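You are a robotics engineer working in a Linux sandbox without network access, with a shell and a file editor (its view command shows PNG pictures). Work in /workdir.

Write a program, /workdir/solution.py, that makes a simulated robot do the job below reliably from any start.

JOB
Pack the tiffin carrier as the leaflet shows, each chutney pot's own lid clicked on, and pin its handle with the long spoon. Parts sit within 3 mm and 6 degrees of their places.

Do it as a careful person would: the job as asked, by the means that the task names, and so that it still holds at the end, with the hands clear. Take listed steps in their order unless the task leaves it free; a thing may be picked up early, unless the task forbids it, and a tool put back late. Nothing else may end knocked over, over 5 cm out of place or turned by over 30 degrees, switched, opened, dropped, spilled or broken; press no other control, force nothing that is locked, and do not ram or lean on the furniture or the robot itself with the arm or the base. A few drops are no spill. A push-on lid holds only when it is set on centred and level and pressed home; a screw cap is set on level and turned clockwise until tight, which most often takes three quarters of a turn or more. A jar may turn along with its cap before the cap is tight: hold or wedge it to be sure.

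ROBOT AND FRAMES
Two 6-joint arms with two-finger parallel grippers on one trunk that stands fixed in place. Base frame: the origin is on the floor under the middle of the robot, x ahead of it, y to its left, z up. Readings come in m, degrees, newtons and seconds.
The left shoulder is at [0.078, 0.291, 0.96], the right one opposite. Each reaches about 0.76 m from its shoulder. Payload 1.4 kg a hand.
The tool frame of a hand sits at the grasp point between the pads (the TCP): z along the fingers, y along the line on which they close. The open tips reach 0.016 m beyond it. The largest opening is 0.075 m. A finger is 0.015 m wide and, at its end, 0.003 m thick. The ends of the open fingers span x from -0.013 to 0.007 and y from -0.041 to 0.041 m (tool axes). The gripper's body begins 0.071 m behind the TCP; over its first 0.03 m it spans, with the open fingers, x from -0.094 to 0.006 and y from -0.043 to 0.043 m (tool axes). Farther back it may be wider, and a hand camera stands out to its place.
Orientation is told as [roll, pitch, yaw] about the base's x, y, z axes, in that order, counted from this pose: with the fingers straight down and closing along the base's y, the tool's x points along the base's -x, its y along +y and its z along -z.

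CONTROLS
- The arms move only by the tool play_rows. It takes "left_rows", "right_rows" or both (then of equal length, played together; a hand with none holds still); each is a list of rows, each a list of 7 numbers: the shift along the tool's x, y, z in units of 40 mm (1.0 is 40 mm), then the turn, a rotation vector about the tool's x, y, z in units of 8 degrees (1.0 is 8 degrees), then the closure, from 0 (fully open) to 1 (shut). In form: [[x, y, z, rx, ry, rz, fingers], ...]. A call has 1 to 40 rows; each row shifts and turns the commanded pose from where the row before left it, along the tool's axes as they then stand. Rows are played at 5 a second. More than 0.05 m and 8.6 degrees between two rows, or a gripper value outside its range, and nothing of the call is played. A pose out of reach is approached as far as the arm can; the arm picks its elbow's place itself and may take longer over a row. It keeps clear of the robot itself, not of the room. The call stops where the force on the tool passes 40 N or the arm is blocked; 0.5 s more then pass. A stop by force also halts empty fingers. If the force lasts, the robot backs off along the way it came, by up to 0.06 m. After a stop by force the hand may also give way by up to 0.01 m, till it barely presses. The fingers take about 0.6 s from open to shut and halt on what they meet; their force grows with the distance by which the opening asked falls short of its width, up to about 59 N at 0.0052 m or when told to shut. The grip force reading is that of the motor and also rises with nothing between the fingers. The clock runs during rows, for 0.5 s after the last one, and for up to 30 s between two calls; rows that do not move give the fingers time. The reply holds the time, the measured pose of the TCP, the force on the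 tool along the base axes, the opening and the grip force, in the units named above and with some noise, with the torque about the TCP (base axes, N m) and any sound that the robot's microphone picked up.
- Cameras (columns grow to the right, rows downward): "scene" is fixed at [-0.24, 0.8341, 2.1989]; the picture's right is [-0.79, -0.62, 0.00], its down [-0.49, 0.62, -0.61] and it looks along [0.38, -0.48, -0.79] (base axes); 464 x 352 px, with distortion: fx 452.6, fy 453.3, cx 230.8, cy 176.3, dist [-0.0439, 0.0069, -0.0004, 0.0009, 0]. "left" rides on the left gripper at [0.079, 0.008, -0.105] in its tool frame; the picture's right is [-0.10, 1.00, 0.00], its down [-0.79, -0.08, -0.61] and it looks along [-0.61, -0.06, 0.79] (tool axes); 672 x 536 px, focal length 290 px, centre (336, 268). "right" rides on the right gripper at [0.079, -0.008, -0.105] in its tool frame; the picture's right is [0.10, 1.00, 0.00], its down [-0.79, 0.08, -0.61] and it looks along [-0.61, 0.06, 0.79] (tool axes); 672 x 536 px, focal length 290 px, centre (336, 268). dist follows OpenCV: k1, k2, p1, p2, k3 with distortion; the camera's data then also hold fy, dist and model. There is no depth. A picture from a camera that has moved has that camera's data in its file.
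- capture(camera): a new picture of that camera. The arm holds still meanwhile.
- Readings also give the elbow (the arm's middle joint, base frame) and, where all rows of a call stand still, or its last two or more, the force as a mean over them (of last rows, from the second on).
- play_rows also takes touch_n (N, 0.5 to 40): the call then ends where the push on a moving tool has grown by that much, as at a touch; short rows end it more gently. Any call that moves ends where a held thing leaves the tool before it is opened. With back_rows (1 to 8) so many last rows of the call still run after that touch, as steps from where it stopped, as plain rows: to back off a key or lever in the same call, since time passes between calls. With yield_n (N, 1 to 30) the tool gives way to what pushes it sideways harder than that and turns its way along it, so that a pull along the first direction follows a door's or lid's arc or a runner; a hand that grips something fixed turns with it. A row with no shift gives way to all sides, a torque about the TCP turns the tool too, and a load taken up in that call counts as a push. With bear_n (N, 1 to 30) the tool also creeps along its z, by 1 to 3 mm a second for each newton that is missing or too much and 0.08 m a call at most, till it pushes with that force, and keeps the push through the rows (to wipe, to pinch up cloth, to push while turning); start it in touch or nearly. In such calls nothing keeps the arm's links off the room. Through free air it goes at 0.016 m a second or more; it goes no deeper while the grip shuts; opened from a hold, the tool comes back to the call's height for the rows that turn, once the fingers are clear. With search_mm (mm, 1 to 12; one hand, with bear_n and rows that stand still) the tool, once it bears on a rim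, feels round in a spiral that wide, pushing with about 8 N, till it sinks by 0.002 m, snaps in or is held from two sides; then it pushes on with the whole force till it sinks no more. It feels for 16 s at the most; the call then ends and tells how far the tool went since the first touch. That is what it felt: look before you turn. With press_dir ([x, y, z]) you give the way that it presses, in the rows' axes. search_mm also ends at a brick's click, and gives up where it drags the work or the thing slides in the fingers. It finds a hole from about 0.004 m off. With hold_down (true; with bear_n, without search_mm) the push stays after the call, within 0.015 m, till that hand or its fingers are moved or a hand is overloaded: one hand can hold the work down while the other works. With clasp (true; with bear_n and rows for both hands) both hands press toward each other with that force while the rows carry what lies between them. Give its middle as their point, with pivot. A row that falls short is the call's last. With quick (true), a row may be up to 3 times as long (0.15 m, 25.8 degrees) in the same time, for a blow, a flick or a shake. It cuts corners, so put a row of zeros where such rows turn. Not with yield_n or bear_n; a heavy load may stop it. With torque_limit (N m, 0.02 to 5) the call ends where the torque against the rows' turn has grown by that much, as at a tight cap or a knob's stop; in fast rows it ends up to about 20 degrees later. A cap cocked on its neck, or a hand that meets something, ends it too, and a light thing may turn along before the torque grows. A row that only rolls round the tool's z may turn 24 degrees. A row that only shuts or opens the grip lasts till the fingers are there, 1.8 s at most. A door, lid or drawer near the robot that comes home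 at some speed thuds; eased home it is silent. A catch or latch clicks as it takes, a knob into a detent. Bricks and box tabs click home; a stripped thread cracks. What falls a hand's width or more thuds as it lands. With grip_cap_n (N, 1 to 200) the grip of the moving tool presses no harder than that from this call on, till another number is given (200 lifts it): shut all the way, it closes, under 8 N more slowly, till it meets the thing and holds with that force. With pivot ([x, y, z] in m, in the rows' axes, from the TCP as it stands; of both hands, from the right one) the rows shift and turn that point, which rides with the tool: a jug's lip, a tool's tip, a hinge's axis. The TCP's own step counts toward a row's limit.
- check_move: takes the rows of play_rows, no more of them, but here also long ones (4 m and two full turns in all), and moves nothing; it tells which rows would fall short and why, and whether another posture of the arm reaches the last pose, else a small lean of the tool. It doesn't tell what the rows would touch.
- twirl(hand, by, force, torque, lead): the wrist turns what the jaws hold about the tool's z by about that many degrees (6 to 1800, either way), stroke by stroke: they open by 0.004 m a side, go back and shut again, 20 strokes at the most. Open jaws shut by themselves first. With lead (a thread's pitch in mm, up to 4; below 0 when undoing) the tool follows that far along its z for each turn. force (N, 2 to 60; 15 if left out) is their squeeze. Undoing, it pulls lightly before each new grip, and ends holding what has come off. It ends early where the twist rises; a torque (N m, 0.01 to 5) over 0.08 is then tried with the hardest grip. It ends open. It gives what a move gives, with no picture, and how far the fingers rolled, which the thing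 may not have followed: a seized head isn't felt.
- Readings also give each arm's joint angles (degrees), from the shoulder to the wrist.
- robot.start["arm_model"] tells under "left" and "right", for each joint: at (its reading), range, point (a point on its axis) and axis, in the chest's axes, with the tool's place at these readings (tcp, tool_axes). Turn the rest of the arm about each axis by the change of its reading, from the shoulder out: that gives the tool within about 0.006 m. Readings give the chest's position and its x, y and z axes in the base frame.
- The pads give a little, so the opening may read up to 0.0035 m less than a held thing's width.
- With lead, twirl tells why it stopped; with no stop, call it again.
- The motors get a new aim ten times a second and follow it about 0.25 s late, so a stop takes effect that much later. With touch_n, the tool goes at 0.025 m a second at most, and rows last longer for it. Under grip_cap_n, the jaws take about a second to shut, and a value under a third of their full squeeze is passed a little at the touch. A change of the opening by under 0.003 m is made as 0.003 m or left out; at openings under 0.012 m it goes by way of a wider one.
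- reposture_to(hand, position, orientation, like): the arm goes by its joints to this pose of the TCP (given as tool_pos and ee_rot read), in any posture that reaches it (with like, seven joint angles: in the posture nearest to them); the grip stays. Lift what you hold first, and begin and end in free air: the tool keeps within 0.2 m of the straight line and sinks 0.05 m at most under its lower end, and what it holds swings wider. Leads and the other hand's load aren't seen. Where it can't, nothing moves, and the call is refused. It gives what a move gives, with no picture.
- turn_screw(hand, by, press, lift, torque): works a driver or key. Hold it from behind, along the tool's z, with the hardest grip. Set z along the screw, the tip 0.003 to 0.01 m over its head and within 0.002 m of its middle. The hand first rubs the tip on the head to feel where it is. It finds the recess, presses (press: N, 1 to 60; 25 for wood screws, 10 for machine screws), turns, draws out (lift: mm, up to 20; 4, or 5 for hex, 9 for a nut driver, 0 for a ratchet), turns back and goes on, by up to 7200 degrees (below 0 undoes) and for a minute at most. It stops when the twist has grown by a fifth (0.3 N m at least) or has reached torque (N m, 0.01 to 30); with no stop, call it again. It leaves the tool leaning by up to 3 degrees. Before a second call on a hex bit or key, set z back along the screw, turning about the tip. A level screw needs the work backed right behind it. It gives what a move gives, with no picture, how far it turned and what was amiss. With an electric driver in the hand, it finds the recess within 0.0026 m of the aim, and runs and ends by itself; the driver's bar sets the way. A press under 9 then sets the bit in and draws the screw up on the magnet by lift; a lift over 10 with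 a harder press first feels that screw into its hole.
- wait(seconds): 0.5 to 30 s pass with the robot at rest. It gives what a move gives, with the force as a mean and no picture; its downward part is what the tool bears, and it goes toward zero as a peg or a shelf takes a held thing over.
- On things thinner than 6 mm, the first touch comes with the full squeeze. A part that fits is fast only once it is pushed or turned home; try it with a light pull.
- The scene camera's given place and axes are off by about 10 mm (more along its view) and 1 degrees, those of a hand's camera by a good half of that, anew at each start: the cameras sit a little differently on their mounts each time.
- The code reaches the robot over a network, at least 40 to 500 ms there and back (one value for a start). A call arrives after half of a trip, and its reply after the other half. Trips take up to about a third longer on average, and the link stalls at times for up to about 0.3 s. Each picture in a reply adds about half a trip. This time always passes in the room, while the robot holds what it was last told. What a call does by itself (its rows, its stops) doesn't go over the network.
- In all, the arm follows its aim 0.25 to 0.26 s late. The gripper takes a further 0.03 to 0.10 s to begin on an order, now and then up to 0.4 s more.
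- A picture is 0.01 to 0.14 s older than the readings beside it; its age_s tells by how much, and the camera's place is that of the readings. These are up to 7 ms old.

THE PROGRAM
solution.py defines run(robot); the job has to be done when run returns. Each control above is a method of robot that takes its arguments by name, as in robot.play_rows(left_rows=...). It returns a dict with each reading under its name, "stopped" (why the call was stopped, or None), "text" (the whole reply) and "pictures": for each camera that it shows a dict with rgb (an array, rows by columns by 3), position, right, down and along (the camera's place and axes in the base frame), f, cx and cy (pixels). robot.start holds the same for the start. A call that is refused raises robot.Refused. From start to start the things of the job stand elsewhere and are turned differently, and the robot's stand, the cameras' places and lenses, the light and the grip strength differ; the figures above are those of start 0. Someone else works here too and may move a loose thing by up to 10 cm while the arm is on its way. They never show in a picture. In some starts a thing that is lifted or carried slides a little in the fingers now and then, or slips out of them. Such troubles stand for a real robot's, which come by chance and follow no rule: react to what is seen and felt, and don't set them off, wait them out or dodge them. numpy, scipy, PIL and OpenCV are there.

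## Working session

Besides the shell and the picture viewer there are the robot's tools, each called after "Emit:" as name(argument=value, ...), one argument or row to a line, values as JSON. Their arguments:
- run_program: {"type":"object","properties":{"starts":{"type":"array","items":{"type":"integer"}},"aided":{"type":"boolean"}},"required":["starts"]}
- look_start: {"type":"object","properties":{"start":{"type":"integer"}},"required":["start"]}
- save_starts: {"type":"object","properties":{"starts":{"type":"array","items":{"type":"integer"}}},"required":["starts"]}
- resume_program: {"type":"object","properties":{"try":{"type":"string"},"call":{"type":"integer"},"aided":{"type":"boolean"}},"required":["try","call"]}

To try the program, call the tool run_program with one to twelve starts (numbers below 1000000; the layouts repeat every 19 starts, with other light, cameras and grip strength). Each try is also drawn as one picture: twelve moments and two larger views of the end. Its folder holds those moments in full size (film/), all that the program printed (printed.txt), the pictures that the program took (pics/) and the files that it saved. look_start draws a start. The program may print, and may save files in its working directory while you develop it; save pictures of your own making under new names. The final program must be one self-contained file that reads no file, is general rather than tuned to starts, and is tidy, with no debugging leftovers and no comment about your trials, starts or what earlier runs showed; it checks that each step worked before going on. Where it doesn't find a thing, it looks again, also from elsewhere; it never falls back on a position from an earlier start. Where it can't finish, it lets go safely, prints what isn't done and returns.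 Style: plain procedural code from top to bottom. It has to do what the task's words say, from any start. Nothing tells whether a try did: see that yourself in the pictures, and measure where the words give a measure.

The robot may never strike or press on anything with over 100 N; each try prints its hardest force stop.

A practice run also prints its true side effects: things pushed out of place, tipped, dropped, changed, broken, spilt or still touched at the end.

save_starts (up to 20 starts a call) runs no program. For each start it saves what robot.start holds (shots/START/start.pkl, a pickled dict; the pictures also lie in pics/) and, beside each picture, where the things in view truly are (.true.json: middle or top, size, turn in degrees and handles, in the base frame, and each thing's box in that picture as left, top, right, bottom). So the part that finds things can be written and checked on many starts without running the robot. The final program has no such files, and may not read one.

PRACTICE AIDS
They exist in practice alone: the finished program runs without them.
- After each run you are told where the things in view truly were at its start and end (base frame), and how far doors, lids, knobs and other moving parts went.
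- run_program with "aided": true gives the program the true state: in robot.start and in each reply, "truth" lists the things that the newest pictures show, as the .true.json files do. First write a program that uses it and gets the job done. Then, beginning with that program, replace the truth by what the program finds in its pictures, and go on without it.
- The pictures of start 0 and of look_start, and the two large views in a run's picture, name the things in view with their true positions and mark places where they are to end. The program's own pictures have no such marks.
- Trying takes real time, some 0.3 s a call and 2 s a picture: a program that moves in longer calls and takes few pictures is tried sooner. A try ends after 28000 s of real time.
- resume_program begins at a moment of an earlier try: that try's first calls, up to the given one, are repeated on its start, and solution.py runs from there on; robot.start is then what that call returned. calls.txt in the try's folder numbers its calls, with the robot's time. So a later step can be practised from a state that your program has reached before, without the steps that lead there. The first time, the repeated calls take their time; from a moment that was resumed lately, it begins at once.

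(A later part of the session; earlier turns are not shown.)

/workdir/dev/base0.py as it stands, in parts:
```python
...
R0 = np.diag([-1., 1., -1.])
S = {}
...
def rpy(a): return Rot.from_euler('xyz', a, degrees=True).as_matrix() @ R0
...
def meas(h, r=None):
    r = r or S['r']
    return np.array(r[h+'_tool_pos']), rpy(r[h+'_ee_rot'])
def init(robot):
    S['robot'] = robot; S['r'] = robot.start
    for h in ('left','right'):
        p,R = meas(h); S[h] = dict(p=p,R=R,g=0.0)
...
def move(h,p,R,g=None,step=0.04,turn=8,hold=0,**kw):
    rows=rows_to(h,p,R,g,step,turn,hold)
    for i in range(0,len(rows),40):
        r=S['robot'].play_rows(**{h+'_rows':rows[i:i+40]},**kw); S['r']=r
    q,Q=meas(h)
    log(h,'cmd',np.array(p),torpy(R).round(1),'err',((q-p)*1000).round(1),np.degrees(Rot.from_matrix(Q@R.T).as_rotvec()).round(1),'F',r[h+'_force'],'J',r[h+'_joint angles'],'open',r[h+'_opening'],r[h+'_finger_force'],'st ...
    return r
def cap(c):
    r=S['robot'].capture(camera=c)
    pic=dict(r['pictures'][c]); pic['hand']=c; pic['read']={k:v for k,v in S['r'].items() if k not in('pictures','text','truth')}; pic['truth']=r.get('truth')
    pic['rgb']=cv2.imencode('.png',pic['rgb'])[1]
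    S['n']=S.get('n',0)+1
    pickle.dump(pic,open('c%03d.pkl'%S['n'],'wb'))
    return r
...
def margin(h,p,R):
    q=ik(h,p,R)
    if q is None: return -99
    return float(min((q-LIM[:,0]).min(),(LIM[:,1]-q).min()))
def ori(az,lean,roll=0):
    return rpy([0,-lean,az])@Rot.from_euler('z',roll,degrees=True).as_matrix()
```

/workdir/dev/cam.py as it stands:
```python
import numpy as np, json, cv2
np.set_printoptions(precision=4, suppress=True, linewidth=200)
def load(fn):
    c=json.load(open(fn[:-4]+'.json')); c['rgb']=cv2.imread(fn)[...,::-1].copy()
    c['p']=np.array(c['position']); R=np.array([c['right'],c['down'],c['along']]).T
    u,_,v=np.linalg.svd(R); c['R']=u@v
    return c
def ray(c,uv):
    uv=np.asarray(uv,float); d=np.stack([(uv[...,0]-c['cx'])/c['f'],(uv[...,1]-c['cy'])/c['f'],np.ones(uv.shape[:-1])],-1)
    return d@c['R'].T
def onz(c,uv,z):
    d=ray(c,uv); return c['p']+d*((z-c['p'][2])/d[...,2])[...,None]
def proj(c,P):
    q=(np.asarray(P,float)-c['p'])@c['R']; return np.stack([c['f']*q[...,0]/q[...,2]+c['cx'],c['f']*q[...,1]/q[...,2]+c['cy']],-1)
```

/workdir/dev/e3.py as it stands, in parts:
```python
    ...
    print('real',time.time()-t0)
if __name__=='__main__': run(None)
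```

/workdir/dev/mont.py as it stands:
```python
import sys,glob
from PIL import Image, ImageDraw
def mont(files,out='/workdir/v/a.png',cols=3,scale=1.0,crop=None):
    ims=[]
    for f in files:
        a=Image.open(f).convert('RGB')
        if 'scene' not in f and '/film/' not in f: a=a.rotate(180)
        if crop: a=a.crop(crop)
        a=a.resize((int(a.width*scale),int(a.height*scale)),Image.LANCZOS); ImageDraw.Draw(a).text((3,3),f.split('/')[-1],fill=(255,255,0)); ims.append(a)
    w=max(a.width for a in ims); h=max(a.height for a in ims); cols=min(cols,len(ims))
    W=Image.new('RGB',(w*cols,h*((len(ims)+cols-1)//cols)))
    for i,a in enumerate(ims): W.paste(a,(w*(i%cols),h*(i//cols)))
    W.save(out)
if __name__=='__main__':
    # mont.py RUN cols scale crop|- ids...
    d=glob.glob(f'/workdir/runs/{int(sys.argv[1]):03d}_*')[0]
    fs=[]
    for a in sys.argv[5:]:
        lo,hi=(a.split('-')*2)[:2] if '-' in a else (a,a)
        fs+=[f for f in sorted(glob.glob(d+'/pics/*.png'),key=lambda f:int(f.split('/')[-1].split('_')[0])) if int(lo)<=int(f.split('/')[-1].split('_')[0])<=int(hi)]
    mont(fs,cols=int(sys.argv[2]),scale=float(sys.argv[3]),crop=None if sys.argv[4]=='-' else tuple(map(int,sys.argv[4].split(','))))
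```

```bash
cd /workdir/dev; cat > vis0.py <<'E'
import numpy as np, cv2, pickle, glob
from scipy.spatial.transform import Rotation as Rot
from scipy.optimize import least_squares
from cam import *
from base0 import rpy, torpy, ik
def lp(fn):
    c=pickle.load(open(fn,'rb')); c['rgb']=cv2.imdecode(c['rgb'],1)
    c['p']=np.array(c['position']); u,_,v=np.linalg.svd(np.array([c['right'],c['down'],c['along']]).T); c['R']=u@v
    c['cx']-=0.5; c['cy']-=0.5
    c['im']=c['rgb'].astype(np.float32); h=c['hand']
    if h!='scene': c['tp']=np.array(c['read'][h+'_tool_pos']); c['tR']=rpy(c['read'][h+'_ee_rot']); c['q']=np.array(c['read'][h+'_joint angles'])[[0,1,3,4,5,6]]
    return c
def sample(im,P):
    s=P.shape[:-1]; P=P.reshape(s[0],-1,2).astype(np.float32)
    return cv2.remap(im,P[...,0],P[...,1],cv2.INTER_LINEAR,borderMode=cv2.BORDER_REPLICATE).reshape(*s,-1)
def edges(im,uv,n,reach):
    t=np.arange(-reach-1.5,reach+1.51,0.5); tg=np.stack([-n[:,1],n[:,0]],1)
    P=uv[:,None,None]+t[None,:,None,None]*n[:,None,None]+np.array([-1,0,1.])[None,None,:,None]*tg[:,None,None]
    v=sample(im,P).mean(2); g=np.linalg.norm(v[:,4:]+v[:,3:-1]-v[:,1:-3]-v[:,:-4],axis=2)/2; t=t[2:-2]
    pk=(g[:,1:-1]>=g[:,:-2])&(g[:,1:-1]>g[:,2:]); k=np.argmax(pk*g[:,1:-1]*np.exp(-0.5*(t[1:-1]/reach)**2),1)+1; i=np.arange(len(k))
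    a,b,c=g[i,k-1],g[i,k],g[i,k+1]; off=t[k]+0.5*np.clip(0.5*(a-c)/(a-2*b+c-1e-9),-1,1)
    ok=pk[i,k-1]&(uv[:,0]>reach+3)&(uv[:,0]<im.shape[1]-reach-4)&(uv[:,1]>reach+3)&(uv[:,1]<im.shape[0]-reach-4)
    return uv+off[:,None]*n,b*ok
def moved(c,x):
    return dict(c,p=c['p']+x[:3]/1000,R=Rot.from_rotvec(np.radians(x[3:6])).as_matrix()@c['R'])
def outline(c,centre,prof,n=48):
    a=np.linspace(0,2*np.pi,120,endpoint=False)
    P=(np.stack([prof[:,:1]*np.cos(a),prof[:,:1]*np.sin(a),prof[:,1:]+0*a],-1).reshape(-1,3)+centre); U=proj(c,P)
    b=np.linspace(0,2*np.pi,n,endpoint=False); N=np.stack([np.cos(b),np.sin(b)],1); k=np.argmax(U@N.T,0)
    return P[k],U[k],N,k//120,a[k%120]
def fmask(h):
    m=np.zeros((536,672),np.uint8)
    cv2.fillPoly(m,[np.int32([[20,536],[20,370],[235,205],[295,205],[295,360],[385,360],[385,205],[445,205],[650,370],[650,536]])],1); return m
E
cat > fit1.py <<'E'
from vis0 import *
import sys
th=np.linspace(-np.pi/2,np.pi/2,25)
def prof(k,s):
    if k==0:
        r,rr,zc,h=s[:4]; return np.stack([r-rr+rr*np.cos(th),zc+np.where(th>0,h-zc,zc)*np.sin(th)],1)/1000
    r,rr,zc,h=s[4:8]; return np.stack([r-rr+rr*np.cos(th),zc+np.where(th>0,h-zc,zc)*np.sin(th)],1)/1000
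s0=np.array([23,15,9,19,25.5,10,10,20.])
OB=[(0,np.array([0.452,-0.28+d,0.744])) for d in(.114,.038,-.038,-.114)]+[(1,np.array([0.538,-0.28+d,0.744])) for d in(.095,0,-.095)]
def fitcam(c,s,first=True):
    M=fmask('right'); im=cv2.GaussianBlur(c['im'],(0,0),1.5); r,g,b=im.transpose(2,0,1)+3
    if first:
        purple=(np.minimum(r,b)>1.15*g); vada=(r>1.25*g)&(g>1.3*b); white=~purple&~vada&(g>0.8*np.median(g[~purple&(M==0)]))
        maps=[cv2.GaussianBlur(np.where(M,0,m*1.0-0.3).astype(np.float32),(0,0),2) for m in(white,vada,purple)]
        a=np.linspace(0,6.28,8,endpoint=False); ring=np.stack([np.cos(a),np.sin(a),0*a],1)
        P=np.concatenate([np.r_[o+[0,0,.01]+ring*.015,o+[0,0,.01]+ring*.034] for k,o in OB]); K=np.concatenate([[k]*8+[2]*8 for k,o in OB]); maps=np.pad(np.array(maps),((0,0),(1,1),(1,1)))
        G=np.stack(np.meshgrid(*[np.arange(-10,10.1,1)]*3),-1).reshape(-1,3); Rs=Rot.from_rotvec(np.radians(G)).as_matrix()@c['R']
        q=np.einsum('pi,gij->gpj',P-c['p'],Rs); u=np.clip((q[...,0]/q[...,2]*c['f']+337).astype(int),0,673); v=np.clip((q[...,1]/q[...,2]*c['f']+269).astype(int),0,537)
        c=moved(c,np.r_[0,0,0,G[maps[K,v,u].sum(1).argmax()]])
    for reach in ((12,8,5,3,2,2) if first else (2,2)):
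        Ps,Es,Ns,I=[],[],[],[]
        for j,(k,o) in enumerate(OB):
            P,U,N,ti,ai=outline(c,o,prof(k,s)); E,w=edges(c['im'],U,N,reach)
            ok=(w>12)&(sample(M,U[:,None])[:,0,0]==0); Ps.append(P[ok]);Es.append(E[ok]);Ns.append(N[ok]); I.append(np.stack([0*ti+j,ti,ai],1)[ok])
        P,E,N,I=map(np.concatenate,(Ps,Es,Ns,I))
        r=least_squares(lambda x:((proj(moved(c,x),P)-E)*N).sum(1),np.zeros(6),loss='soft_l1',f_scale=0.4); c=moved(c,r.x)
    c['obs']=(I,E,N); c['rms']=np.median(abs(r.fun)); c['J']=r.jac
    return c
if __name__=='__main__':
    C=[]
    for st in (1,5,11):
        for f in sorted(glob.glob(f'../runs/005_start{st}/c*.pkl'))[6:]:
            c0=lp(f); c=fitcam(c0,s0); c.update(p0=c0['p'],R0=c0['R'],st=st,f_=f); C.append(c)
    s=s0.copy()
    for it in range(3):
        A=[];B=[]
        for c in C:
            if c['rms']>0.6 or len(c['obs'][0])<120: continue
            I,E,N=c['obs']; j=I[:,0].astype(int); ti=I[:,1].astype(int); O=np.array([o for k,o in OB])[j]
            def res(x):
                pr=np.where((j<4)[:,None],prof(0,s+x[6:])[ti],prof(1,s+x[6:])[ti]); P=O+np.stack([pr[:,0]*np.cos(I[:,2]),pr[:,0]*np.sin(I[:,2]),pr[:,1]],1)
                return ((proj(moved(c,x[:6]),P)-E)*N).sum(1)
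            r=res(np.zeros(14)); J=np.stack([(res(np.eye(14)[i]*.01)-r)/.01 for i in range(14)],1); w=1/np.sqrt(1+(r/.5)**2); J*=w[:,None]; r=r*w
            Q=np.linalg.qr(J[:,:6])[0]; A.append(J[:,6:]-Q@(Q.T@J[:,6:])); B.append(r-Q@(Q.T@r))
        A=np.concatenate(A+[np.diag([0,0,0,0,0,0,100,0])+0.3*np.eye(8)]);B=np.concatenate(B+[np.zeros(8)]); s-=np.linalg.lstsq(A,B,rcond=None)[0]; print(s,B.std())
        C=[fitcam(c,s,False) for c in C]
    print([ (round(c['rms'],2),len(c['obs'][0])) for c in C if c['rms']>0.35 or len(c['obs'][0])<100])
    pickle.dump([{k:c[k] for k in('p','R','p0','R0','st','q','tp','tR','rms','J','f_')} for c in C],open('cams1.pkl','wb'))
    for c in C[24:48]: print(c['q'],((c['p']-c['p0'])*1000).round(1),np.degrees(Rot.from_matrix(c['R']@c['R0'].T).as_rotvec()).round(2),round(c['rms'],2))
E
time python3 fit1.py
```

```text
[23.0761 13.2617  9.913  19.8703 25.9684 12.3575  9.9987 21.0655] 0.23662082252194283
[23.1004 12.5734  9.913  19.6171 26.1577 13.6351  9.9973 21.684 ] 0.23391987234367065
[23.1061 12.096   9.8632 19.3853 26.2493 14.2641  9.9959 21.9507] 0.23042347697996204
[(np.float64(0.37), 159), (np.float64(0.42), 148)]
[ 25.7  25.6  96.   51.3 105.2  11.5] [5.7 3.1 4.4] [-3.04  1.29 -0.4 ] 0.16
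[  8.8  22.3 109.9  27.4  86.2 -39.6] [1.4 6.9 5. ] [-2.69  2.03 -0.82] 0.31
[ -3.   53.3  55.5  73.3  96.  -24.4] [7.3 9.  4.7] [-2.15  2.34  0.21] 0.15
[ 17.3  18.8 107.5  27.2  91.5  -5.4] [2.9 4.2 4.1] [-2.61  2.01 -0.95] 0.22
[ 12.    4.  137.2   5.2  97.1  30.8] [4.8 3.  1.2] [-1.77  2.16 -0.92] 0.17
[-5.2 52.1 59.6 57.  96.  16. ] [7.2 7.4 3.1] [-1.36  3.15 -0.38] 0.37
[  5.2  31.5  87.5  53.9  90.7 -16.1] [5.7 5.9 5.7] [-2.57  2.52 -0.47] 0.18
[  7.5  29.4  92.7  44.7 101.2   0.7] [5.3 5.4 4.4] [-2.29  2.3  -0.64] 0.19
[ 22.3  35.5  77.8  66.8 100.8 -20.1] [5.2 5.7 5.8] [-3.32  1.01 -0.15] 0.2
[ 23.8  33.5  91.4  37.7 119.5  46.6] [6.  0.  1.9] [-2.41  1.39 -0.74] 0.29
[ 16.1  25.7 103.3  25.2  92.4  -9.5] [2.4 5.5 4.1] [-2.62  1.91 -0.94] 0.25
[ -5.9  12.2 125.2  19.9 100.4  34. ] [5.6 4.  1.3] [-0.92  2.57 -0.7 ] 0.18
[ 2.8 39.5 83.8 47.6 91.   3. ] [6.  5.5 4.5] [-2.27  2.74 -0.49] 0.21
[ 3.  38.1 84.7 46.8 91.   3. ] [5.7 5.3 4.7] [-2.22  2.56 -0.54] 0.22
[ 3.1 38.6 84.1 47.1 90.9  3.1] [5.9 6.8 4.5] [-2.24  2.66 -0.31] 0.2
[ 2.9 38.5 84.8 47.2 90.7  2.8] [6.  5.3 4.5] [-2.21  2.69 -0.47] 0.22
[ 2.7 37.9 84.2 47.6 90.7  2.7] [5.6 6.4 4.7] [-2.14  2.63 -0.37] 0.22
[ 2.9 38.7 85.2 46.9 90.7  2.7] [6.2 5.7 4.6] [-2.19  2.71 -0.44] 0.22
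[ 2.6 38.5 85.1 47.  90.4  2.5] [5.9 5.4 4.5] [-2.16  2.7  -0.47] 0.21
[ 2.9 38.6 84.7 47.1 90.7  2.8] [5.8 7.1 4.5] [-2.23  2.69 -0.26] 0.19
[ 2.8 38.7 84.5 47.3 90.6  2.7] [5.7 6.5 4.5] [-2.15  2.7  -0.34] 0.21
[ 2.7 37.8 85.2 46.6 90.6  2.7] [5.9 6.7 4.7] [-2.19  2.62 -0.31] 0.19
[ 2.8 38.3 84.4 47.1 90.3  2.3] [5.8 6.4 4.6] [-2.18  2.65 -0.33] 0.23
[ 2.8 38.4 84.4 47.1 90.7  2.8] [5.7 6.2 4.7] [-2.21  2.65 -0.4 ] 0.21
real	0m29.453s
user	0m27.363s
sys	0m2.081s
```

```bash
cd /workdir/dev; cat > fit2.py <<'E'
from vis0 import *
C=pickle.load(open('cams1.pkl','rb'))
def chain(h,q):
    s=1 if h=='left' else -1; q=np.radians(q); R=np.eye(3); p=np.array([0.06,0.3*s,0.96]); out=[]
    for ax,a,l in zip(([0,0,-s],[0,1,0],[0,1,0],[0,1,0],[0,0,s],[-s,0,0]),q-np.radians([0,0,90,0,90,0]),([.02,0,0],[0,0,.264],[.245,0,.06],[.074,0,0],[0,0,0],[.1663,0,-.044])):
        out.append((p,R@ax)); R=R@Rot.from_rotvec(np.array(ax)*a).as_matrix(); p=p+R@l
    return out,p
def basis(c,terms):
    ch,tcp=chain('right',c['q']); d=np.radians(1)*1000; cols=[]
    tw=[np.r_[np.cross(a,c['p']-p)*d,a] for p,a in ch]
    com=[(1.4,(ch[1][0]+ch[2][0])/2,1),(1.0,(ch[2][0]+ch[3][0])/2,2),(0.45,ch[4][0],3),(0.9,ch[4][0]+0.06*c['tR'][:,2],4)]
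    tau=[sum(m*9.8*np.cross(x-ch[j][0],[0,0,-1])@ch[j][1] for m,x,k in com if k>=j) for j in range(6)]
    if 'j' in terms: cols+=tw
    if 'm' in terms: cols+=[np.r_[c['tR'][:,i],0,0,0] for i in range(3)]+[np.r_[0,0,0,c['tR'][:,i]]*.2 for i in range(3)]
    if 'g' in terms: cols+=[tw[j]*tau[j]*.1 for j in (1,2,3,4)]
    if 'b' in terms: cols+=[np.eye(6)[i] for i in range(3)]
    if 'r' in terms: cols+=[np.r_[np.cross(a,c['p']-ch[0][0])*d,a] for a in np.eye(3)[:2]]
    if 't' in terms: cols+=[np.r_[np.cross(a,c['p']-tcp)*d,a] for a in np.eye(3)]
    if 'T' in terms: cols+=[np.r_[np.cross(a,c['p']-tcp)*d,a] for a in c['tR'].T]
    if 'k' in terms: cols+=[np.r_[np.cross(a,c['p']-tcp)*d,a] for p,a in (ch[0],ch[1],ch[4],ch[5])]
    if 's' in terms: cols+=[tw[j]*(c['q'][j]-[0,35,90,45,90,0][j])/100 for j in range(6)]
    return np.array(cols).T
for terms in ('jm','jmg','jmb','jmgb','jmgbT','jmgbt','jmgbk','jmgbs','jmgbsTtr'):
  for st in (1,5,11):
    D=[c for c in C if c['st']==st and c['rms']<0.35]
    Y=[np.r_[(c['p']-c['p0'])*1000,np.degrees(Rot.from_matrix(c['R']@c['R0'].T).as_rotvec())] for c in D]
    Ws=[np.linalg.cholesky(np.linalg.inv(np.linalg.inv(c['J'].T@c['J'])*1+np.diag([.5,.5,.5,.1,.1,.1])**2)).T for c in D]
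    B=[basis(c,terms) for c in D]; n=B[0].shape[1]
    A=np.concatenate([w@b for w,b in zip(Ws,B)]+[np.eye(n)*.1]); y=np.concatenate([w@y for w,y in zip(Ws,Y)]+[np.zeros(n)])
    x=np.linalg.lstsq(A,y,rcond=None)[0]; r=np.array([y-b@x for y,b in zip(Y,B)])
    print(terms,st,'chi %.2f'%(A@x-y).std(),r.std(0).round(2),x.round(1) if len(terms)<6 else '')
E
python3 fit2.py; cut -c1-150 ../runs/005_start1/log.txt | tail -24
```

```text
jm 1 chi 1.93 [1.36 1.79 1.29 0.19 0.11 0.12] [  0.9   0.8  -1.6   2.6   2.2   6.8  -5.9 -10.8   1.1   0.9   4.1 -29.4]
jm 5 chi 2.29 [1.85 1.99 2.01 0.22 0.13 0.12] [ 0.6 -1.9  3.  -4.   0.5 -4.5  0.3  2.4 -6.4  0.4 -1.4  3.9]
jm 11 chi 1.59 [0.88 1.5  0.82 0.18 0.15 0.14] [-0.5  0.2 -0.6  1.2 -0.6 -1.6  1.5  6.5 -7.6  0.2  2.1 25.2]
jmg 1 chi 1.67 [1.21 1.73 1.01 0.17 0.29 0.13] [  0.9   1.6  -2.3   2.8   2.2   3.8  -4.6  -4.6   2.2   0.5   3.8 -14.6  -0.7   0.2   8.1  -6.6]
jmg 5 chi 1.56 [1.56 1.89 1.03 0.17 0.34 0.14] [ 0.6 -4.3  3.5 -3.9  0.5 -2.9 -1.3 -1.1 -5.   0.9 -1.4 -4.5  2.2 -0.1 -3.5 18.5]
jmg 11 chi 1.47 [0.81 1.46 0.73 0.17 0.22 0.14] [-0.5  0.5 -1.1  1.3 -0.6 -0.1  2.1  3.4 -6.9 -0.   2.1 17.8 -0.2  0.4  5.8 -6.6]
jmb 1 chi 0.89 [0.42 0.68 0.61 0.14 0.14 0.12] [ 0.6 -0.3  1.1  1.4  2.3 -0.9 -3.   4.5 -1.1  0.1  2.9  7.6 11.1  2.6  2.2]
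jmb 5 chi 0.84 [0.36 0.7  0.43 0.1  0.11 0.12] [  0.2  -0.3   0.4  -3.5   0.6  -1.4  -3.   -5.7  -2.4  -0.2   0.5 -13.6 -13.2   3.3   3.4]
jmb 11 chi 0.99 [0.39 0.8  0.48 0.16 0.14 0.13] [-0.2 -0.5  1.3  0.2 -0.6  2.7  3.1 -1.9 -8.7  0.5  1.   5.   7.8 -2.   2.8]
jmgb 1 chi 0.81 [0.42 0.67 0.57 0.14 0.14 0.11] [ 0.6 -2.   1.2  2.1  2.3 -0.2 -3.2  3.1 -1.6  0.   2.8  4.1  1.1 -0.5  3.8  2.2 12.7  2.9 -3.4]
jmgb 5 chi 0.75 [0.45 0.62 0.42 0.1  0.11 0.12] [  0.2  -1.9   0.7  -2.9   0.6  -2.1  -3.   -4.3  -3.   -0.1   0.2 -10.5   1.   -0.4   1.8   5.5 -11.1   3.5  -1.3]
jmgb 11 chi 0.89 [0.51 0.78 0.41 0.17 0.14 0.13] [-0.3 -2.5  1.7  1.  -0.6  3.2  2.7 -2.9 -9.7  0.6  1.   2.3  1.3 -0.8  3.3  2.1 10.1 -1.7 -4.2]
jmgbT 1 chi 0.81 [0.42 0.67 0.57 0.14 0.14 0.11] [ 0.6 -1.9  1.2  2.1  2.3  2.  -3.5  1.4 -1.9 -0.5  3.6  4.9  1.1 -0.5  3.8  2.2 12.7  2.9 -3.4  0.1 -0.2 -2.4]
jmgbT 5 chi 0.73 [0.43 0.61 0.4  0.1  0.11 0.12] [  0.2  -1.9   0.7  -3.    0.6  -1.5   2.2  -3.7   0.5   2.  -13.8  -9.9   1.   -0.3   1.7   4.9 -11.1   3.4  -1.5  -0.4   2.8  -0.7]
jmgbT 11 chi 0.88 [0.51 0.79 0.4  0.17 0.14 0.13] [-0.3 -2.5  1.7  1.  -0.6  1.9  2.6  0.5 -9.9  7.5  1.2  1.1  1.3 -0.8  3.4  2.  10.1 -1.7 -4.1 -1.4 -0.   1.6]
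jmgbt 1 chi 0.74 [0.31 0.59 0.57 0.07 0.11 0.11] [ 0.6 -1.3  0.9  2.5  2.4  1.  -3.8  1.2 -1.5  0.6  3.  -1.5  0.9 -0.7  4.6  7.8 12.8  3.1 -1.8  0.2 -0.6  0.1]
jmgbt 5 chi 0.71 [0.37 0.61 0.42 0.06 0.09 0.12] [  0.2  -1.5   0.5  -2.6   0.6  -2.1  -3.3  -3.8  -2.9   0.2   0.4  -9.8   0.9  -0.6   2.2   9.4 -10.9   3.5  -0.2   0.1  -0.5   0.1]
jmgbt 11 chi 0.77 [0.36 0.73 0.41 0.07 0.1  0.13] [-0.3 -1.7  1.3  1.7 -0.9  2.3  2.2 -0.7 -9.6  0.6  1.3  7.6  1.1 -1.2  4.2  9.2 10.3 -2.1 -2.1 -0.2 -0.9  0.2]
jmgbk 1 chi 0.79 [0.38 0.66 0.54 0.14 0.12 0.11] [ 0.6 -1.7  1.1  2.3  2.5  1.  -3.5  1.3 -1.9  0.7  2.9 -0.9  1.  -0.6  3.8  2.1 12.8  3.4 -3.1  0.2 -0.2 -0.3 -0.1]
jmgbk 5 chi 0.73 [0.41 0.61 0.43 0.1  0.1  0.12] [  0.1  -1.6   0.6  -2.7   0.5  -2.4  -3.2  -3.8  -3.3   0.1   0.3 -10.4   0.9  -0.5   1.7   5.  -10.9   3.6  -0.8   0.1  -0.3   0.    0.4]
jmgbk 11 chi 0.87 [0.46 0.77 0.39 0.16 0.13 0.13] [ -0.3  -2.    1.5   1.4  -0.9   0.8   2.5  -0.5 -10.3   0.4   1.2   4.9   1.2  -1.1   3.2   1.2  10.3  -1.9  -3.4   0.   -0.5   0.3   1.9]
jmgbs 1 chi 0.79 [0.39 0.67 0.56 0.14 0.14 0.11] [ 0.6 -1.   1.3  1.9  2.3 -0.  -3.3  2.7 -2.2  0.   2.9  3.1  0.1 -0.2  2.9  2.7 12.9  3.  -3.2 -0.   0.7 -0.5 -0.4  0.1 -0. ]
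jmgbs 5 chi 0.71 [0.4  0.63 0.36 0.1  0.11 0.12] [  0.2  -0.1   0.8  -3.4   0.6  -2.6  -2.9  -3.2  -3.6  -0.2   0.   -7.7  -0.7  -0.1   4.3   2.6 -11.3   3.5   0.5  -0.2   1.3  -0.4   0.4  -0.3   0.1]
jmgbs 11 chi 0.87 [0.46 0.78 0.4  0.17 0.13 0.13] [ -0.3  -2.8   2.5   0.9  -0.6   3.3   2.6  -3.1 -10.3   0.5   1.1   1.8   1.6  -2.3   5.2   3.   10.1  -1.7  -4.2  -0.1  -0.7  -0.4   0.    0.2  -0. ]
jmgbsTtr 1 chi 0.65 [0.29 0.6  0.27 0.06 0.1  0.11] 
jmgbsTtr 5 chi 0.64 [0.3  0.61 0.18 0.06 0.08 0.11] 
jmgbsTtr 11 chi 0.72 [0.34 0.73 0.3  0.06 0.1  0.12] 
right cmd [ 0.5  -0.28  0.84] [  0. -10.   0.] err [1.1 0.3 1.4] [-0.4 -0.2 -0.5] F [-3.5, 0.2, -0.5] J [2.7, 42.8, 0.0, 76.5, 50.5, 91.0, 3.0] open 0
right cmd [ 0.48 -0.28  0.84] [  0. -10.   0.] err [-0.6 -0.3 -5. ] [-0.5  0.9 -0.4] F [1.8, 0.1, 0.2] J [2.8, 39.5, 0.0, 83.8, 47.6, 91.0, 3.0] open 
right cmd [ 0.46 -0.28  0.84] [  0. -10.   0.] err [ 0.2  0.5 -3.3] [-0.5  0.6 -0.1] F [3.4, -0.2, -0.5] J [3.0, 35.0, 0.0, 91.0, 44.7, 91.0, 3.0] ope
right cmd [ 0.48 -0.28  0.84] [  0. -10.   0.] err [1.2 1.5 1. ] [-0.5 -0.4 -0.1] F [-1.0, 0.1, 0.4] J [3.0, 38.1, 0.0, 84.7, 46.8, 91.0, 3.0] open 0.
right cmd [ 0.48 -0.26  0.84] [  0. -10.   0.] err [ 0.8  1.2 -0.4] [-0.2 -0.2  0.1] F [-0.8, -0.3, 0.2] J [5.5, 38.7, 0.0, 84.0, 47.1, 91.1, 5.3] ope
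right cmd [ 0.48 -0.28  0.84] [  0. -10.   0.] err [1.8 2.2 0.2] [-0.4 -0.2 -0.2] F [-0.4, 0.0, -0.2] J [3.1, 38.6, 0.0, 84.1, 47.1, 90.9, 3.1] open 0
right cmd [ 0.48 -0.3   0.84] [  0. -10.   0.] err [-0.2  2.4 -1.3] [-0.5  0.3 -0.2] F [2.1, 0.6, 0.3] J [0.5, 38.5, 0.0, 84.6, 47.2, 90.6, 0.6] open 
right cmd [ 0.48 -0.28  0.84] [  0. -10.   0.] err [-2.1  1.3 -1.9] [-0.2  0.4  0.1] F [0.9, -0.1, -0.2] J [2.9, 38.5, 0.0, 84.8, 47.2, 90.7, 2.8] ope
right cmd [ 0.48 -0.28  0.86] [  0. -10.   0.] err [-2.7  0.  -3.7] [-0.2  0.5 -0. ] F [-1.5, -0.3, -0.4] J [2.7, 37.1, 0.0, 82.8, 50.6, 90.7, 2.7] op
right cmd [ 0.48 -0.28  0.84] [  0. -10.   0.] err [ 1.1 -0.1  5. ] [-0.2 -0.4 -0.1] F [0.5, 0.1, 0.0] J [2.7, 37.9, 0.0, 84.2, 47.6, 90.7, 2.7] open 
right cmd [ 0.48 -0.28  0.82] [  0. -10.   0.] err [-0.9  1.   3. ] [-0.2 -0.   0.1] F [0.6, -1.0, -0.3] J [2.9, 39.6, 0.0, 86.7, 43.8, 90.7, 2.7] ope
right cmd [ 0.48 -0.28  0.84] [  0. -10.   0.] err [-3.6  0.9 -4.8] [-0.3  0.8  0. ] F [-0.6, -0.3, -0.1] J [2.9, 38.7, 0.0, 85.2, 46.9, 90.7, 2.7] op
right cmd [ 0.48 -0.28  0.84] [  8. -10.  -0.] err [-2.1  1.9 -2.9] [-0.3  0.4 -0.2] F [-2.0, 0.6, -0.4] J [-0.1, 38.6, 0.0, 85.3, 46.6, 82.3, 0.0] op
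right cmd [ 0.48 -0.28  0.84] [  0. -10.   0.] err [-2.8 -0.1 -2.9] [-0.   0.5  0.1] F [0.5, 0.0, 0.9] J [2.6, 38.5, 0.0, 85.1, 47.0, 90.4, 2.5] open 
right cmd [ 0.48 -0.28  0.84] [ -8. -10.   0.] err [0.8 0.8 2.4] [ 0.1 -0.5  0.1] F [2.5, -0.2, -0.5] J [5.7, 38.6, 0.0, 83.8, 47.9, 98.9, 5.6] open 0
right cmd [ 0.48 -0.28  0.84] [  0. -10.   0.] err [-1.2  1.4 -2.4] [-0.2  0.3 -0. ] F [0.5, 0.9, -0.4] J [2.9, 38.6, 0.0, 84.7, 47.1, 90.7, 2.8] open
right cmd [ 0.48 -0.28  0.84] [ 0. -2.  0.] err [-1.1  1.3  1.6] [-0.3 -0.4 -0. ] F [-3.0, -0.5, 0.6] J [2.8, 45.5, 0.0, 72.3, 59.8, 90.4, 2.8] open 0
right cmd [ 0.48 -0.28  0.84] [  0. -10.   0.] err [-0.8  0.7 -1.8] [-0.1  0.4  0.1] F [0.8, -0.4, -0.2] J [2.8, 38.7, 0.0, 84.5, 47.3, 90.6, 2.7] ope
right cmd [ 0.48 -0.28  0.84] [  0. -18.   0.] err [-0.4  0.5 -0.4] [-0.1  0.6  0.1] F [0.2, 0.3, 1.5] J [2.9, 31.9, 0.0, 95.7, 35.0, 90.9, 2.6] open 
right cmd [ 0.48 -0.28  0.84] [  0. -10.   0.] err [-0.3  0.1  1.4] [-0.1 -0.4 -0. ] F [-1.0, 0.0, -0.4] J [2.7, 37.8, 0.0, 85.2, 46.6, 90.6, 2.7] ope
right cmd [ 0.48 -0.28  0.84] [ -0. -10.   8.] err [ 0.5 -0.2  1.4] [-0.1 -0.  -0.4] F [-2.8, 0.6, 0.1] J [2.9, 38.3, 0.0, 84.4, 47.3, 89.3, -4.6] ope
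right cmd [ 0.48 -0.28  0.84] [  0. -10.   0.] err [0.8 1.3 1. ] [ 0.1 -0.2  0.4] F [0.9, 0.0, 0.5] J [2.8, 38.3, 0.0, 84.4, 47.1, 90.3, 2.3] open 0.0
right cmd [ 0.48 -0.28  0.84] [  0. -10.  -8.] err [0.1 2.4 0.5] [0.1 0.1 0.4] F [-2.3, 0.3, -0.3] J [2.6, 38.4, 0.0, 84.3, 47.5, 91.6, 10.0] open 0.0
right cmd [ 0.48 -0.28  0.84] [  0. -10.   0.] err [0.9 0.6 0.6] [-0.2 -0.2 -0.1] F [-0.5, 0.5, -0.5] J [2.8, 38.4, 0.0, 84.4, 47.1, 90.7, 2.8] open 0
```

```bash
cd /workdir
cd dev; cat > e4.py <<'E'
def pr(h,tag):
    q,Q=meas(h); c=S[h]; r=S['r']
    print(tag,((q-c['p'])*1000).round(1),np.degrees(Rot.from_matrix(Q@c['R'].T).as_rotvec()).round(1),r[h+'_force'],r['clock'],file=open('o.txt','a'))
def run(robot):
    init(robot); h='right'; p=np.array([0.5,-0.2,0.85]); R=ori(10,20)
    move(h,p,R); pr(h,'arrive')
    for i in range(4):
        S['r']=robot.wait(seconds=0.5); pr(h,'wait')
    for i in range(3):
        move(h,p,R); pr(h,'zero')
    for ax in range(3):
        for s in [1]*4+[-1]*4:
            p=p+np.eye(3)[ax]*0.001*s; move(h,p,R); pr(h,f'step {ax} {s}')
    for st in (0.02,0.005,0.002):
      for ax in range(3):
        for s in (-1,1):
            p=p+np.eye(3)[ax]*0.02*s; move(h,p,R,step=st); pr(h,f'20mm {st} {ax} {s}')
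            S['r']=robot.wait(seconds=1.5); pr(h,'    wait')
    move('right',[0.42,-0.14,1.03],ori(80,55))
    for roll,g in ((0,0),(45,0),(90,0),(90,1),(-45,0),(-90,0)):
        move('left',[0.36,0.05,0.98],ori(-10,20,roll),g,hold=4); cap('right')
E
cat base0.py e4.py > ../solution.py; python3 -c "
from base0 import *
print(margin('right',[0.42,-0.14,1.03],ori(80,55)),[margin('left',[0.36,0.05,0.98],ori(-10,20,r)) for r in (0,45,90,-45,-90)])"
```

```text
34.23564846859171 [26.506571343793496, 25.885126804715483, 28.424118653002417, 29.761133537471707, 1.4241097683095632]
```

Emit:
run_program(
  starts=[15],
)

```text
start 15: the program ran to its end; ended at 116 s after 81 calls; force stops 0; side effects: none; picture: runs/006_start15/film.png
truly, at the start (base frame, m): tiffin carrier middle [0.518, -0.098, 0.826], turned -85.0 degrees; idli middle [0.401, -0.246, 0.753], turned -91.0 degrees; idli middle [0.401, -0.322, 0.753], turned -91.0 degrees; idli middle [0.4, -0.398, 0.753], turned -91.0 degrees; idli middle [0.399, -0.474, 0.753], turned -91.0 degrees; steel tier middle [0.385, 0.253, 0.767], turned -93.0 degrees; steel tier middle [0.551, 0.245, 0.767], turned -93.0 degrees; mint chutney pot middle [0.503, 0.129, 0.757], turned -93.0 degrees; tomato chutney pot middle [0.5, 0.053, 0.757], turned -93.0 degrees; vada middle [0.487, -0.266, 0.754], turned -91.0 degrees; vada middle [0.486, -0.361, 0.754], turned -91.0 degrees; vada middle [0.485, -0.456, 0.754], turned -91.0 degrees; tiffin lid middle [0.378, 0.097, 0.757], turned -93.0 degrees; carrying handle middle [0.578, -0.361, 0.777], turned -91.0 degrees; long tiffin spoon middle [0.333, -0.358, 0.754], turned -91.0 degrees; green pot lid middle [0.583, 0.126, 0.749], turned -93.0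 degrees
truly, at the end (base frame, m): tiffin carrier middle [0.518, -0.102, 0.826], turned -84.0 degrees; idli middle [0.401, -0.246, 0.753], turned -91.0 degrees; idli middle [0.401, -0.322, 0.753], turned -91.0 degrees; idli middle [0.4, -0.398, 0.753], turned -91.0 degrees; idli middle [0.399, -0.474, 0.753], turned -91.0 degrees; steel tier middle [0.385, 0.253, 0.767], turned -93.0 degrees; steel tier middle [0.551, 0.245, 0.767], turned -93.0 degrees; mint chutney pot middle [0.503, 0.129, 0.757], turned -93.0 degrees; tomato chutney pot middle [0.5, 0.053, 0.757], turned -93.0 degrees; vada middle [0.487, -0.266, 0.754], turned -91.0 degrees; vada middle [0.486, -0.361, 0.754], turned -91.0 degrees; vada middle [0.485, -0.456, 0.754], turned -91.0 degrees; tiffin lid middle [0.378, 0.097, 0.757], turned -93.0 degrees; carrying handle middle [0.578, -0.361, 0.777], turned -91.0 degrees; long tiffin spoon middle [0.333, -0.358, 0.754], turned -91.0 degrees; green pot lid middle [0.583, 0.126, 0.749], turned -93.0 degrees
```

```bash
cd /workdir; cat runs/006_start15/o.txt; python3 dev/mont.py 6 3 1 - 1-999
```

```text
arrive [-2.7 -0.6  1.8] [-0.3  0.2 -0. ] [-2.8, 0.5, -0.3] 2.0
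wait [-2.8 -0.6  2. ] [-0.4  0.2 -0. ] [-1.5, 0.1, -0.1] 3.0
wait [-2.7 -0.6  2. ] [-0.4  0.2 -0. ] [-0.6, 0.1, 0.7] 4.1
wait [-2.7 -0.6  2. ] [-0.4  0.2 -0. ] [-0.4, 0.1, 0.4] 5.2
wait [-2.6 -0.6  2. ] [-0.4  0.2 -0. ] [-0.4, -0.4, -0.3] 6.2
zero [-2.6 -0.6  2. ] [-0.3  0.2 -0. ] [-0.4, -0.6, -0.7] 7.0
zero [-2.6 -0.6  2. ] [-0.3  0.2 -0. ] [-1.0, 0.3, -0.1] 7.8
zero [-2.5 -0.6  2. ] [-0.3  0.1 -0. ] [-1.9, -0.3, -0.3] 8.6
step 0 1 [-1.3  0.1  2.1] [-0.3  0.  -0. ] [-0.5, 0.1, -0.1] 9.3
step 0 1 [-1.3  0.3  1.8] [-0.3 -0.  -0.1] [-1.0, -0.3, 0.5] 10.1
step 0 1 [-0.8  0.4  1.9] [-0.3 -0.1 -0.1] [-1.1, 0.4, -0.5] 10.9
step 0 1 [-1.3  0.4  2.4] [-0.2 -0.2 -0.1] [-1.2, 0.2, 0.6] 11.6
step 0 -1 [0.1 0.5 1.8] [-0.2 -0.2 -0.1] [-0.3, 0.0, 0.3] 12.4
step 0 -1 [0.8 0.6 1.7] [-0.3 -0.1 -0.1] [-0.3, 0.5, -0.4] 13.2
step 0 -1 [0.5 1.4 1.1] [-0.3 -0.   0.1] [3.3, 0.4, 0.2] 13.9
step 0 -1 [-0.1 -0.1 -1.2] [-0.3  0.2 -0. ] [2.1, 1.1, 0.6] 14.7
step 1 1 [-0.2 -0.7 -1.2] [-0.3  0.2 -0. ] [0.1, 0.7, 0.7] 15.5
step 1 1 [-0.4 -0.2 -1.2] [-0.4  0.2  0.1] [1.1, 0.0, -0.8] 16.2
step 1 1 [-0.4 -1.1 -0.9] [-0.3  0.2  0.1] [1.9, -0.1, 0.2] 17.0
step 1 1 [-0.4 -1.9 -1. ] [-0.3  0.2  0.1] [-0.6, -0.7, 0.1] 17.8
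step 1 -1 [-0.2 -1.3 -1. ] [-0.3  0.2  0.1] [0.3, 1.0, 0.5] 18.5
step 1 -1 [-0.2 -0.4 -1.1] [-0.3  0.2  0.1] [0.0, -0.3, 0.1] 19.3
step 1 -1 [-0.1 -0.1 -1. ] [-0.3  0.2 -0. ] [0.6, -0.5, -0.4] 20.1
step 1 -1 [-0.1 -0.3 -1.4] [-0.3  0.2 -0.1] [1.3, 0.6, 0.7] 20.8
step 2 1 [-0.1  0.  -2.1] [-0.3  0.2 -0. ] [0.5, -1.0, -1.9] 21.6
step 2 1 [-0.1  1.  -2.8] [-0.3  0.2  0.1] [-1.7, -0.3, 0.0] 22.4
step 2 1 [-0.1  0.1 -3.7] [-0.3  0.2 -0. ] [0.1, -0.7, 0.0] 23.1
step 2 1 [-0.7 -0.2 -3.8] [-0.3  0.2 -0. ] [0.5, -0.4, 0.0] 23.9
step 2 -1 [-0.3 -0.5 -2.5] [-0.3  0.2 -0.1] [2.8, 0.8, -0.6] 24.7
step 2 -1 [-0.5 -0.2 -1.8] [-0.3  0.2 -0. ] [-0.4, 0.9, 0.6] 25.4
step 2 -1 [-0.4 -0.1 -1. ] [-0.3  0.1 -0. ] [1.6, 1.0, 0.7] 26.2
step 2 -1 [-0.5  0.1 -0.4] [-0.3  0.1 -0. ] [1.6, -0.2, -0.5] 27.0
20mm 0.02 0 -1 [ 0.3 -2.1 -1.9] [-0.3  0.3 -0. ] [3.0, 0.9, 0.5] 27.9
    wait [ 0.2 -2.1 -2.2] [-0.4  0.4  0.1] [-0.3, -0.5, -0.1] 30.0
20mm 0.02 0 1 [-0.9  0.4  0.5] [-0.3 -0.1 -0. ] [-3.4, -0.4, -0.4] 31.0
    wait [-0.7  0.2  0.8] [-0.2 -0.2 -0. ] [-0.4, 0.5, 0.3] 33.0
20mm 0.02 1 -1 [ 0.5  3.3 -1.4] [0.1 0.2 0.2] [0.8, 0.6, 0.8] 33.8
    wait [ 0.2  3.1 -1.3] [0.  0.3 0.1] [1.3, 1.4, -0.5] 35.9
20mm 0.02 1 1 [ 0.2 -0.2  2.1] [ 0.1 -0.2  0.1] [-3.1, -0.9, 0.4] 36.6
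    wait [ 0.2 -0.3  2.4] [ 0.1 -0.2  0.1] [-0.9, -0.3, 0.4] 38.7
20mm 0.02 2 -1 [3.  0.7 6.4] [ 0.3 -0.8  0.2] [0.5, -1.0, 1.2] 39.7
    wait [3.  0.7 6.5] [ 0.3 -0.8  0.2] [1.3, -0.4, 1.6] 41.8
20mm 0.02 2 1 [-3.2 -0.2 -6.2] [-0.1  0.9  0.2] [-0.3, -0.1, 0.1] 42.7
    wait [-1.5 -0.2 -4.5] [-0.   0.7  0.1] [-0.4, -0.3, -0.3] 44.8
20mm 0.005 0 -1 [-0.1 -0.7 -2.2] [0.  0.5 0.2] [3.3, 1.0, 0.0] 46.4
    wait [-0.3 -0.4 -2.6] [-0.   0.6  0.2] [1.3, 1.0, 0.1] 48.4
20mm 0.005 0 1 [-0.9  1.9  1.5] [ 0.1 -0.2  0.1] [-1.3, -0.3, 0.2] 50.0
    wait [-0.8  1.9  1.6] [ 0.1 -0.2  0.1] [-1.5, -1.1, -0.4] 52.0
20mm 0.005 1 -1 [-0.1  2.  -1.5] [-0.1  0.4  0.1] [1.4, 0.3, 0.0] 53.4
    wait [-0.1  1.9 -1.6] [-0.2  0.4  0.1] [1.1, 0.5, 0.0] 55.5
20mm 0.005 1 1 [-0.7 -0.3  1. ] [ 0.1 -0.1  0.1] [-2.3, -0.5, 0.6] 56.9
    wait [-0.7 -0.4  1.2] [ 0.1 -0.1  0.1] [-1.5, -0.8, 0.4] 58.9
20mm 0.005 2 -1 [ 2.7 -0.5  6.4] [ 0.3 -0.7  0.1] [1.3, -0.3, 3.3] 60.5
    wait [2.6 0.2 6.4] [ 0.3 -0.7  0.2] [-0.6, 0.3, 3.3] 62.6
20mm 0.005 2 1 [-1.3 -0.9 -4.1] [-0.   0.6  0. ] [-0.2, -0.1, 0.0] 64.1
    wait [-1.4 -0.5 -4.4] [-0.   0.6  0.1] [0.6, -0.4, -1.3] 66.2
20mm 0.002 0 -1 [-0.9 -1.2 -1.8] [0.1 0.6 0.3] [2.0, -0.6, 0.2] 69.0
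    wait [-1.  -1.2 -2. ] [0.1 0.6 0.3] [0.7, 0.1, -0.7] 71.0
20mm 0.002 0 1 [-0.7  1.   1.7] [ 0.2 -0.1  0.1] [-2.9, -0.1, -0.4] 73.8
    wait [-0.7  1.3  1.9] [ 0.2 -0.2  0.2] [-0.4, -1.2, 0.1] 75.9
20mm 0.002 1 -1 [-0.6  1.3 -1.9] [-0.2  0.5  0.2] [0.0, 0.6, 0.3] 78.4
    wait [-0.6  1.3 -1.9] [-0.2  0.5  0.1] [0.2, 0.8, -0.9] 80.5
20mm 0.002 1 1 [ 0.1 -0.7  1.5] [ 0.1 -0.2  0.1] [0.0, -0.6, 0.6] 83.1
    wait [ 0.2 -0.7  1.5] [ 0.1 -0.2  0.1] [-0.8, -0.3, -0.1] 85.1
20mm 0.002 2 -1 [1.6 0.4 6.4] [ 0.3 -0.5  0.2] [0.8, -0.8, 0.9] 87.9
    wait [1.6 0.4 6.4] [ 0.3 -0.5  0.2] [0.2, 0.1, 1.9] 90.0
20mm 0.002 2 1 [-1.7 -0.5 -4.4] [-0.   0.6  0.1] [0.6, -0.5, 0.1] 92.7
    wait [-1.6 -0.5 -4.4] [-0.   0.6  0.1] [0.6, -1.2, -0.9] 94.8
```

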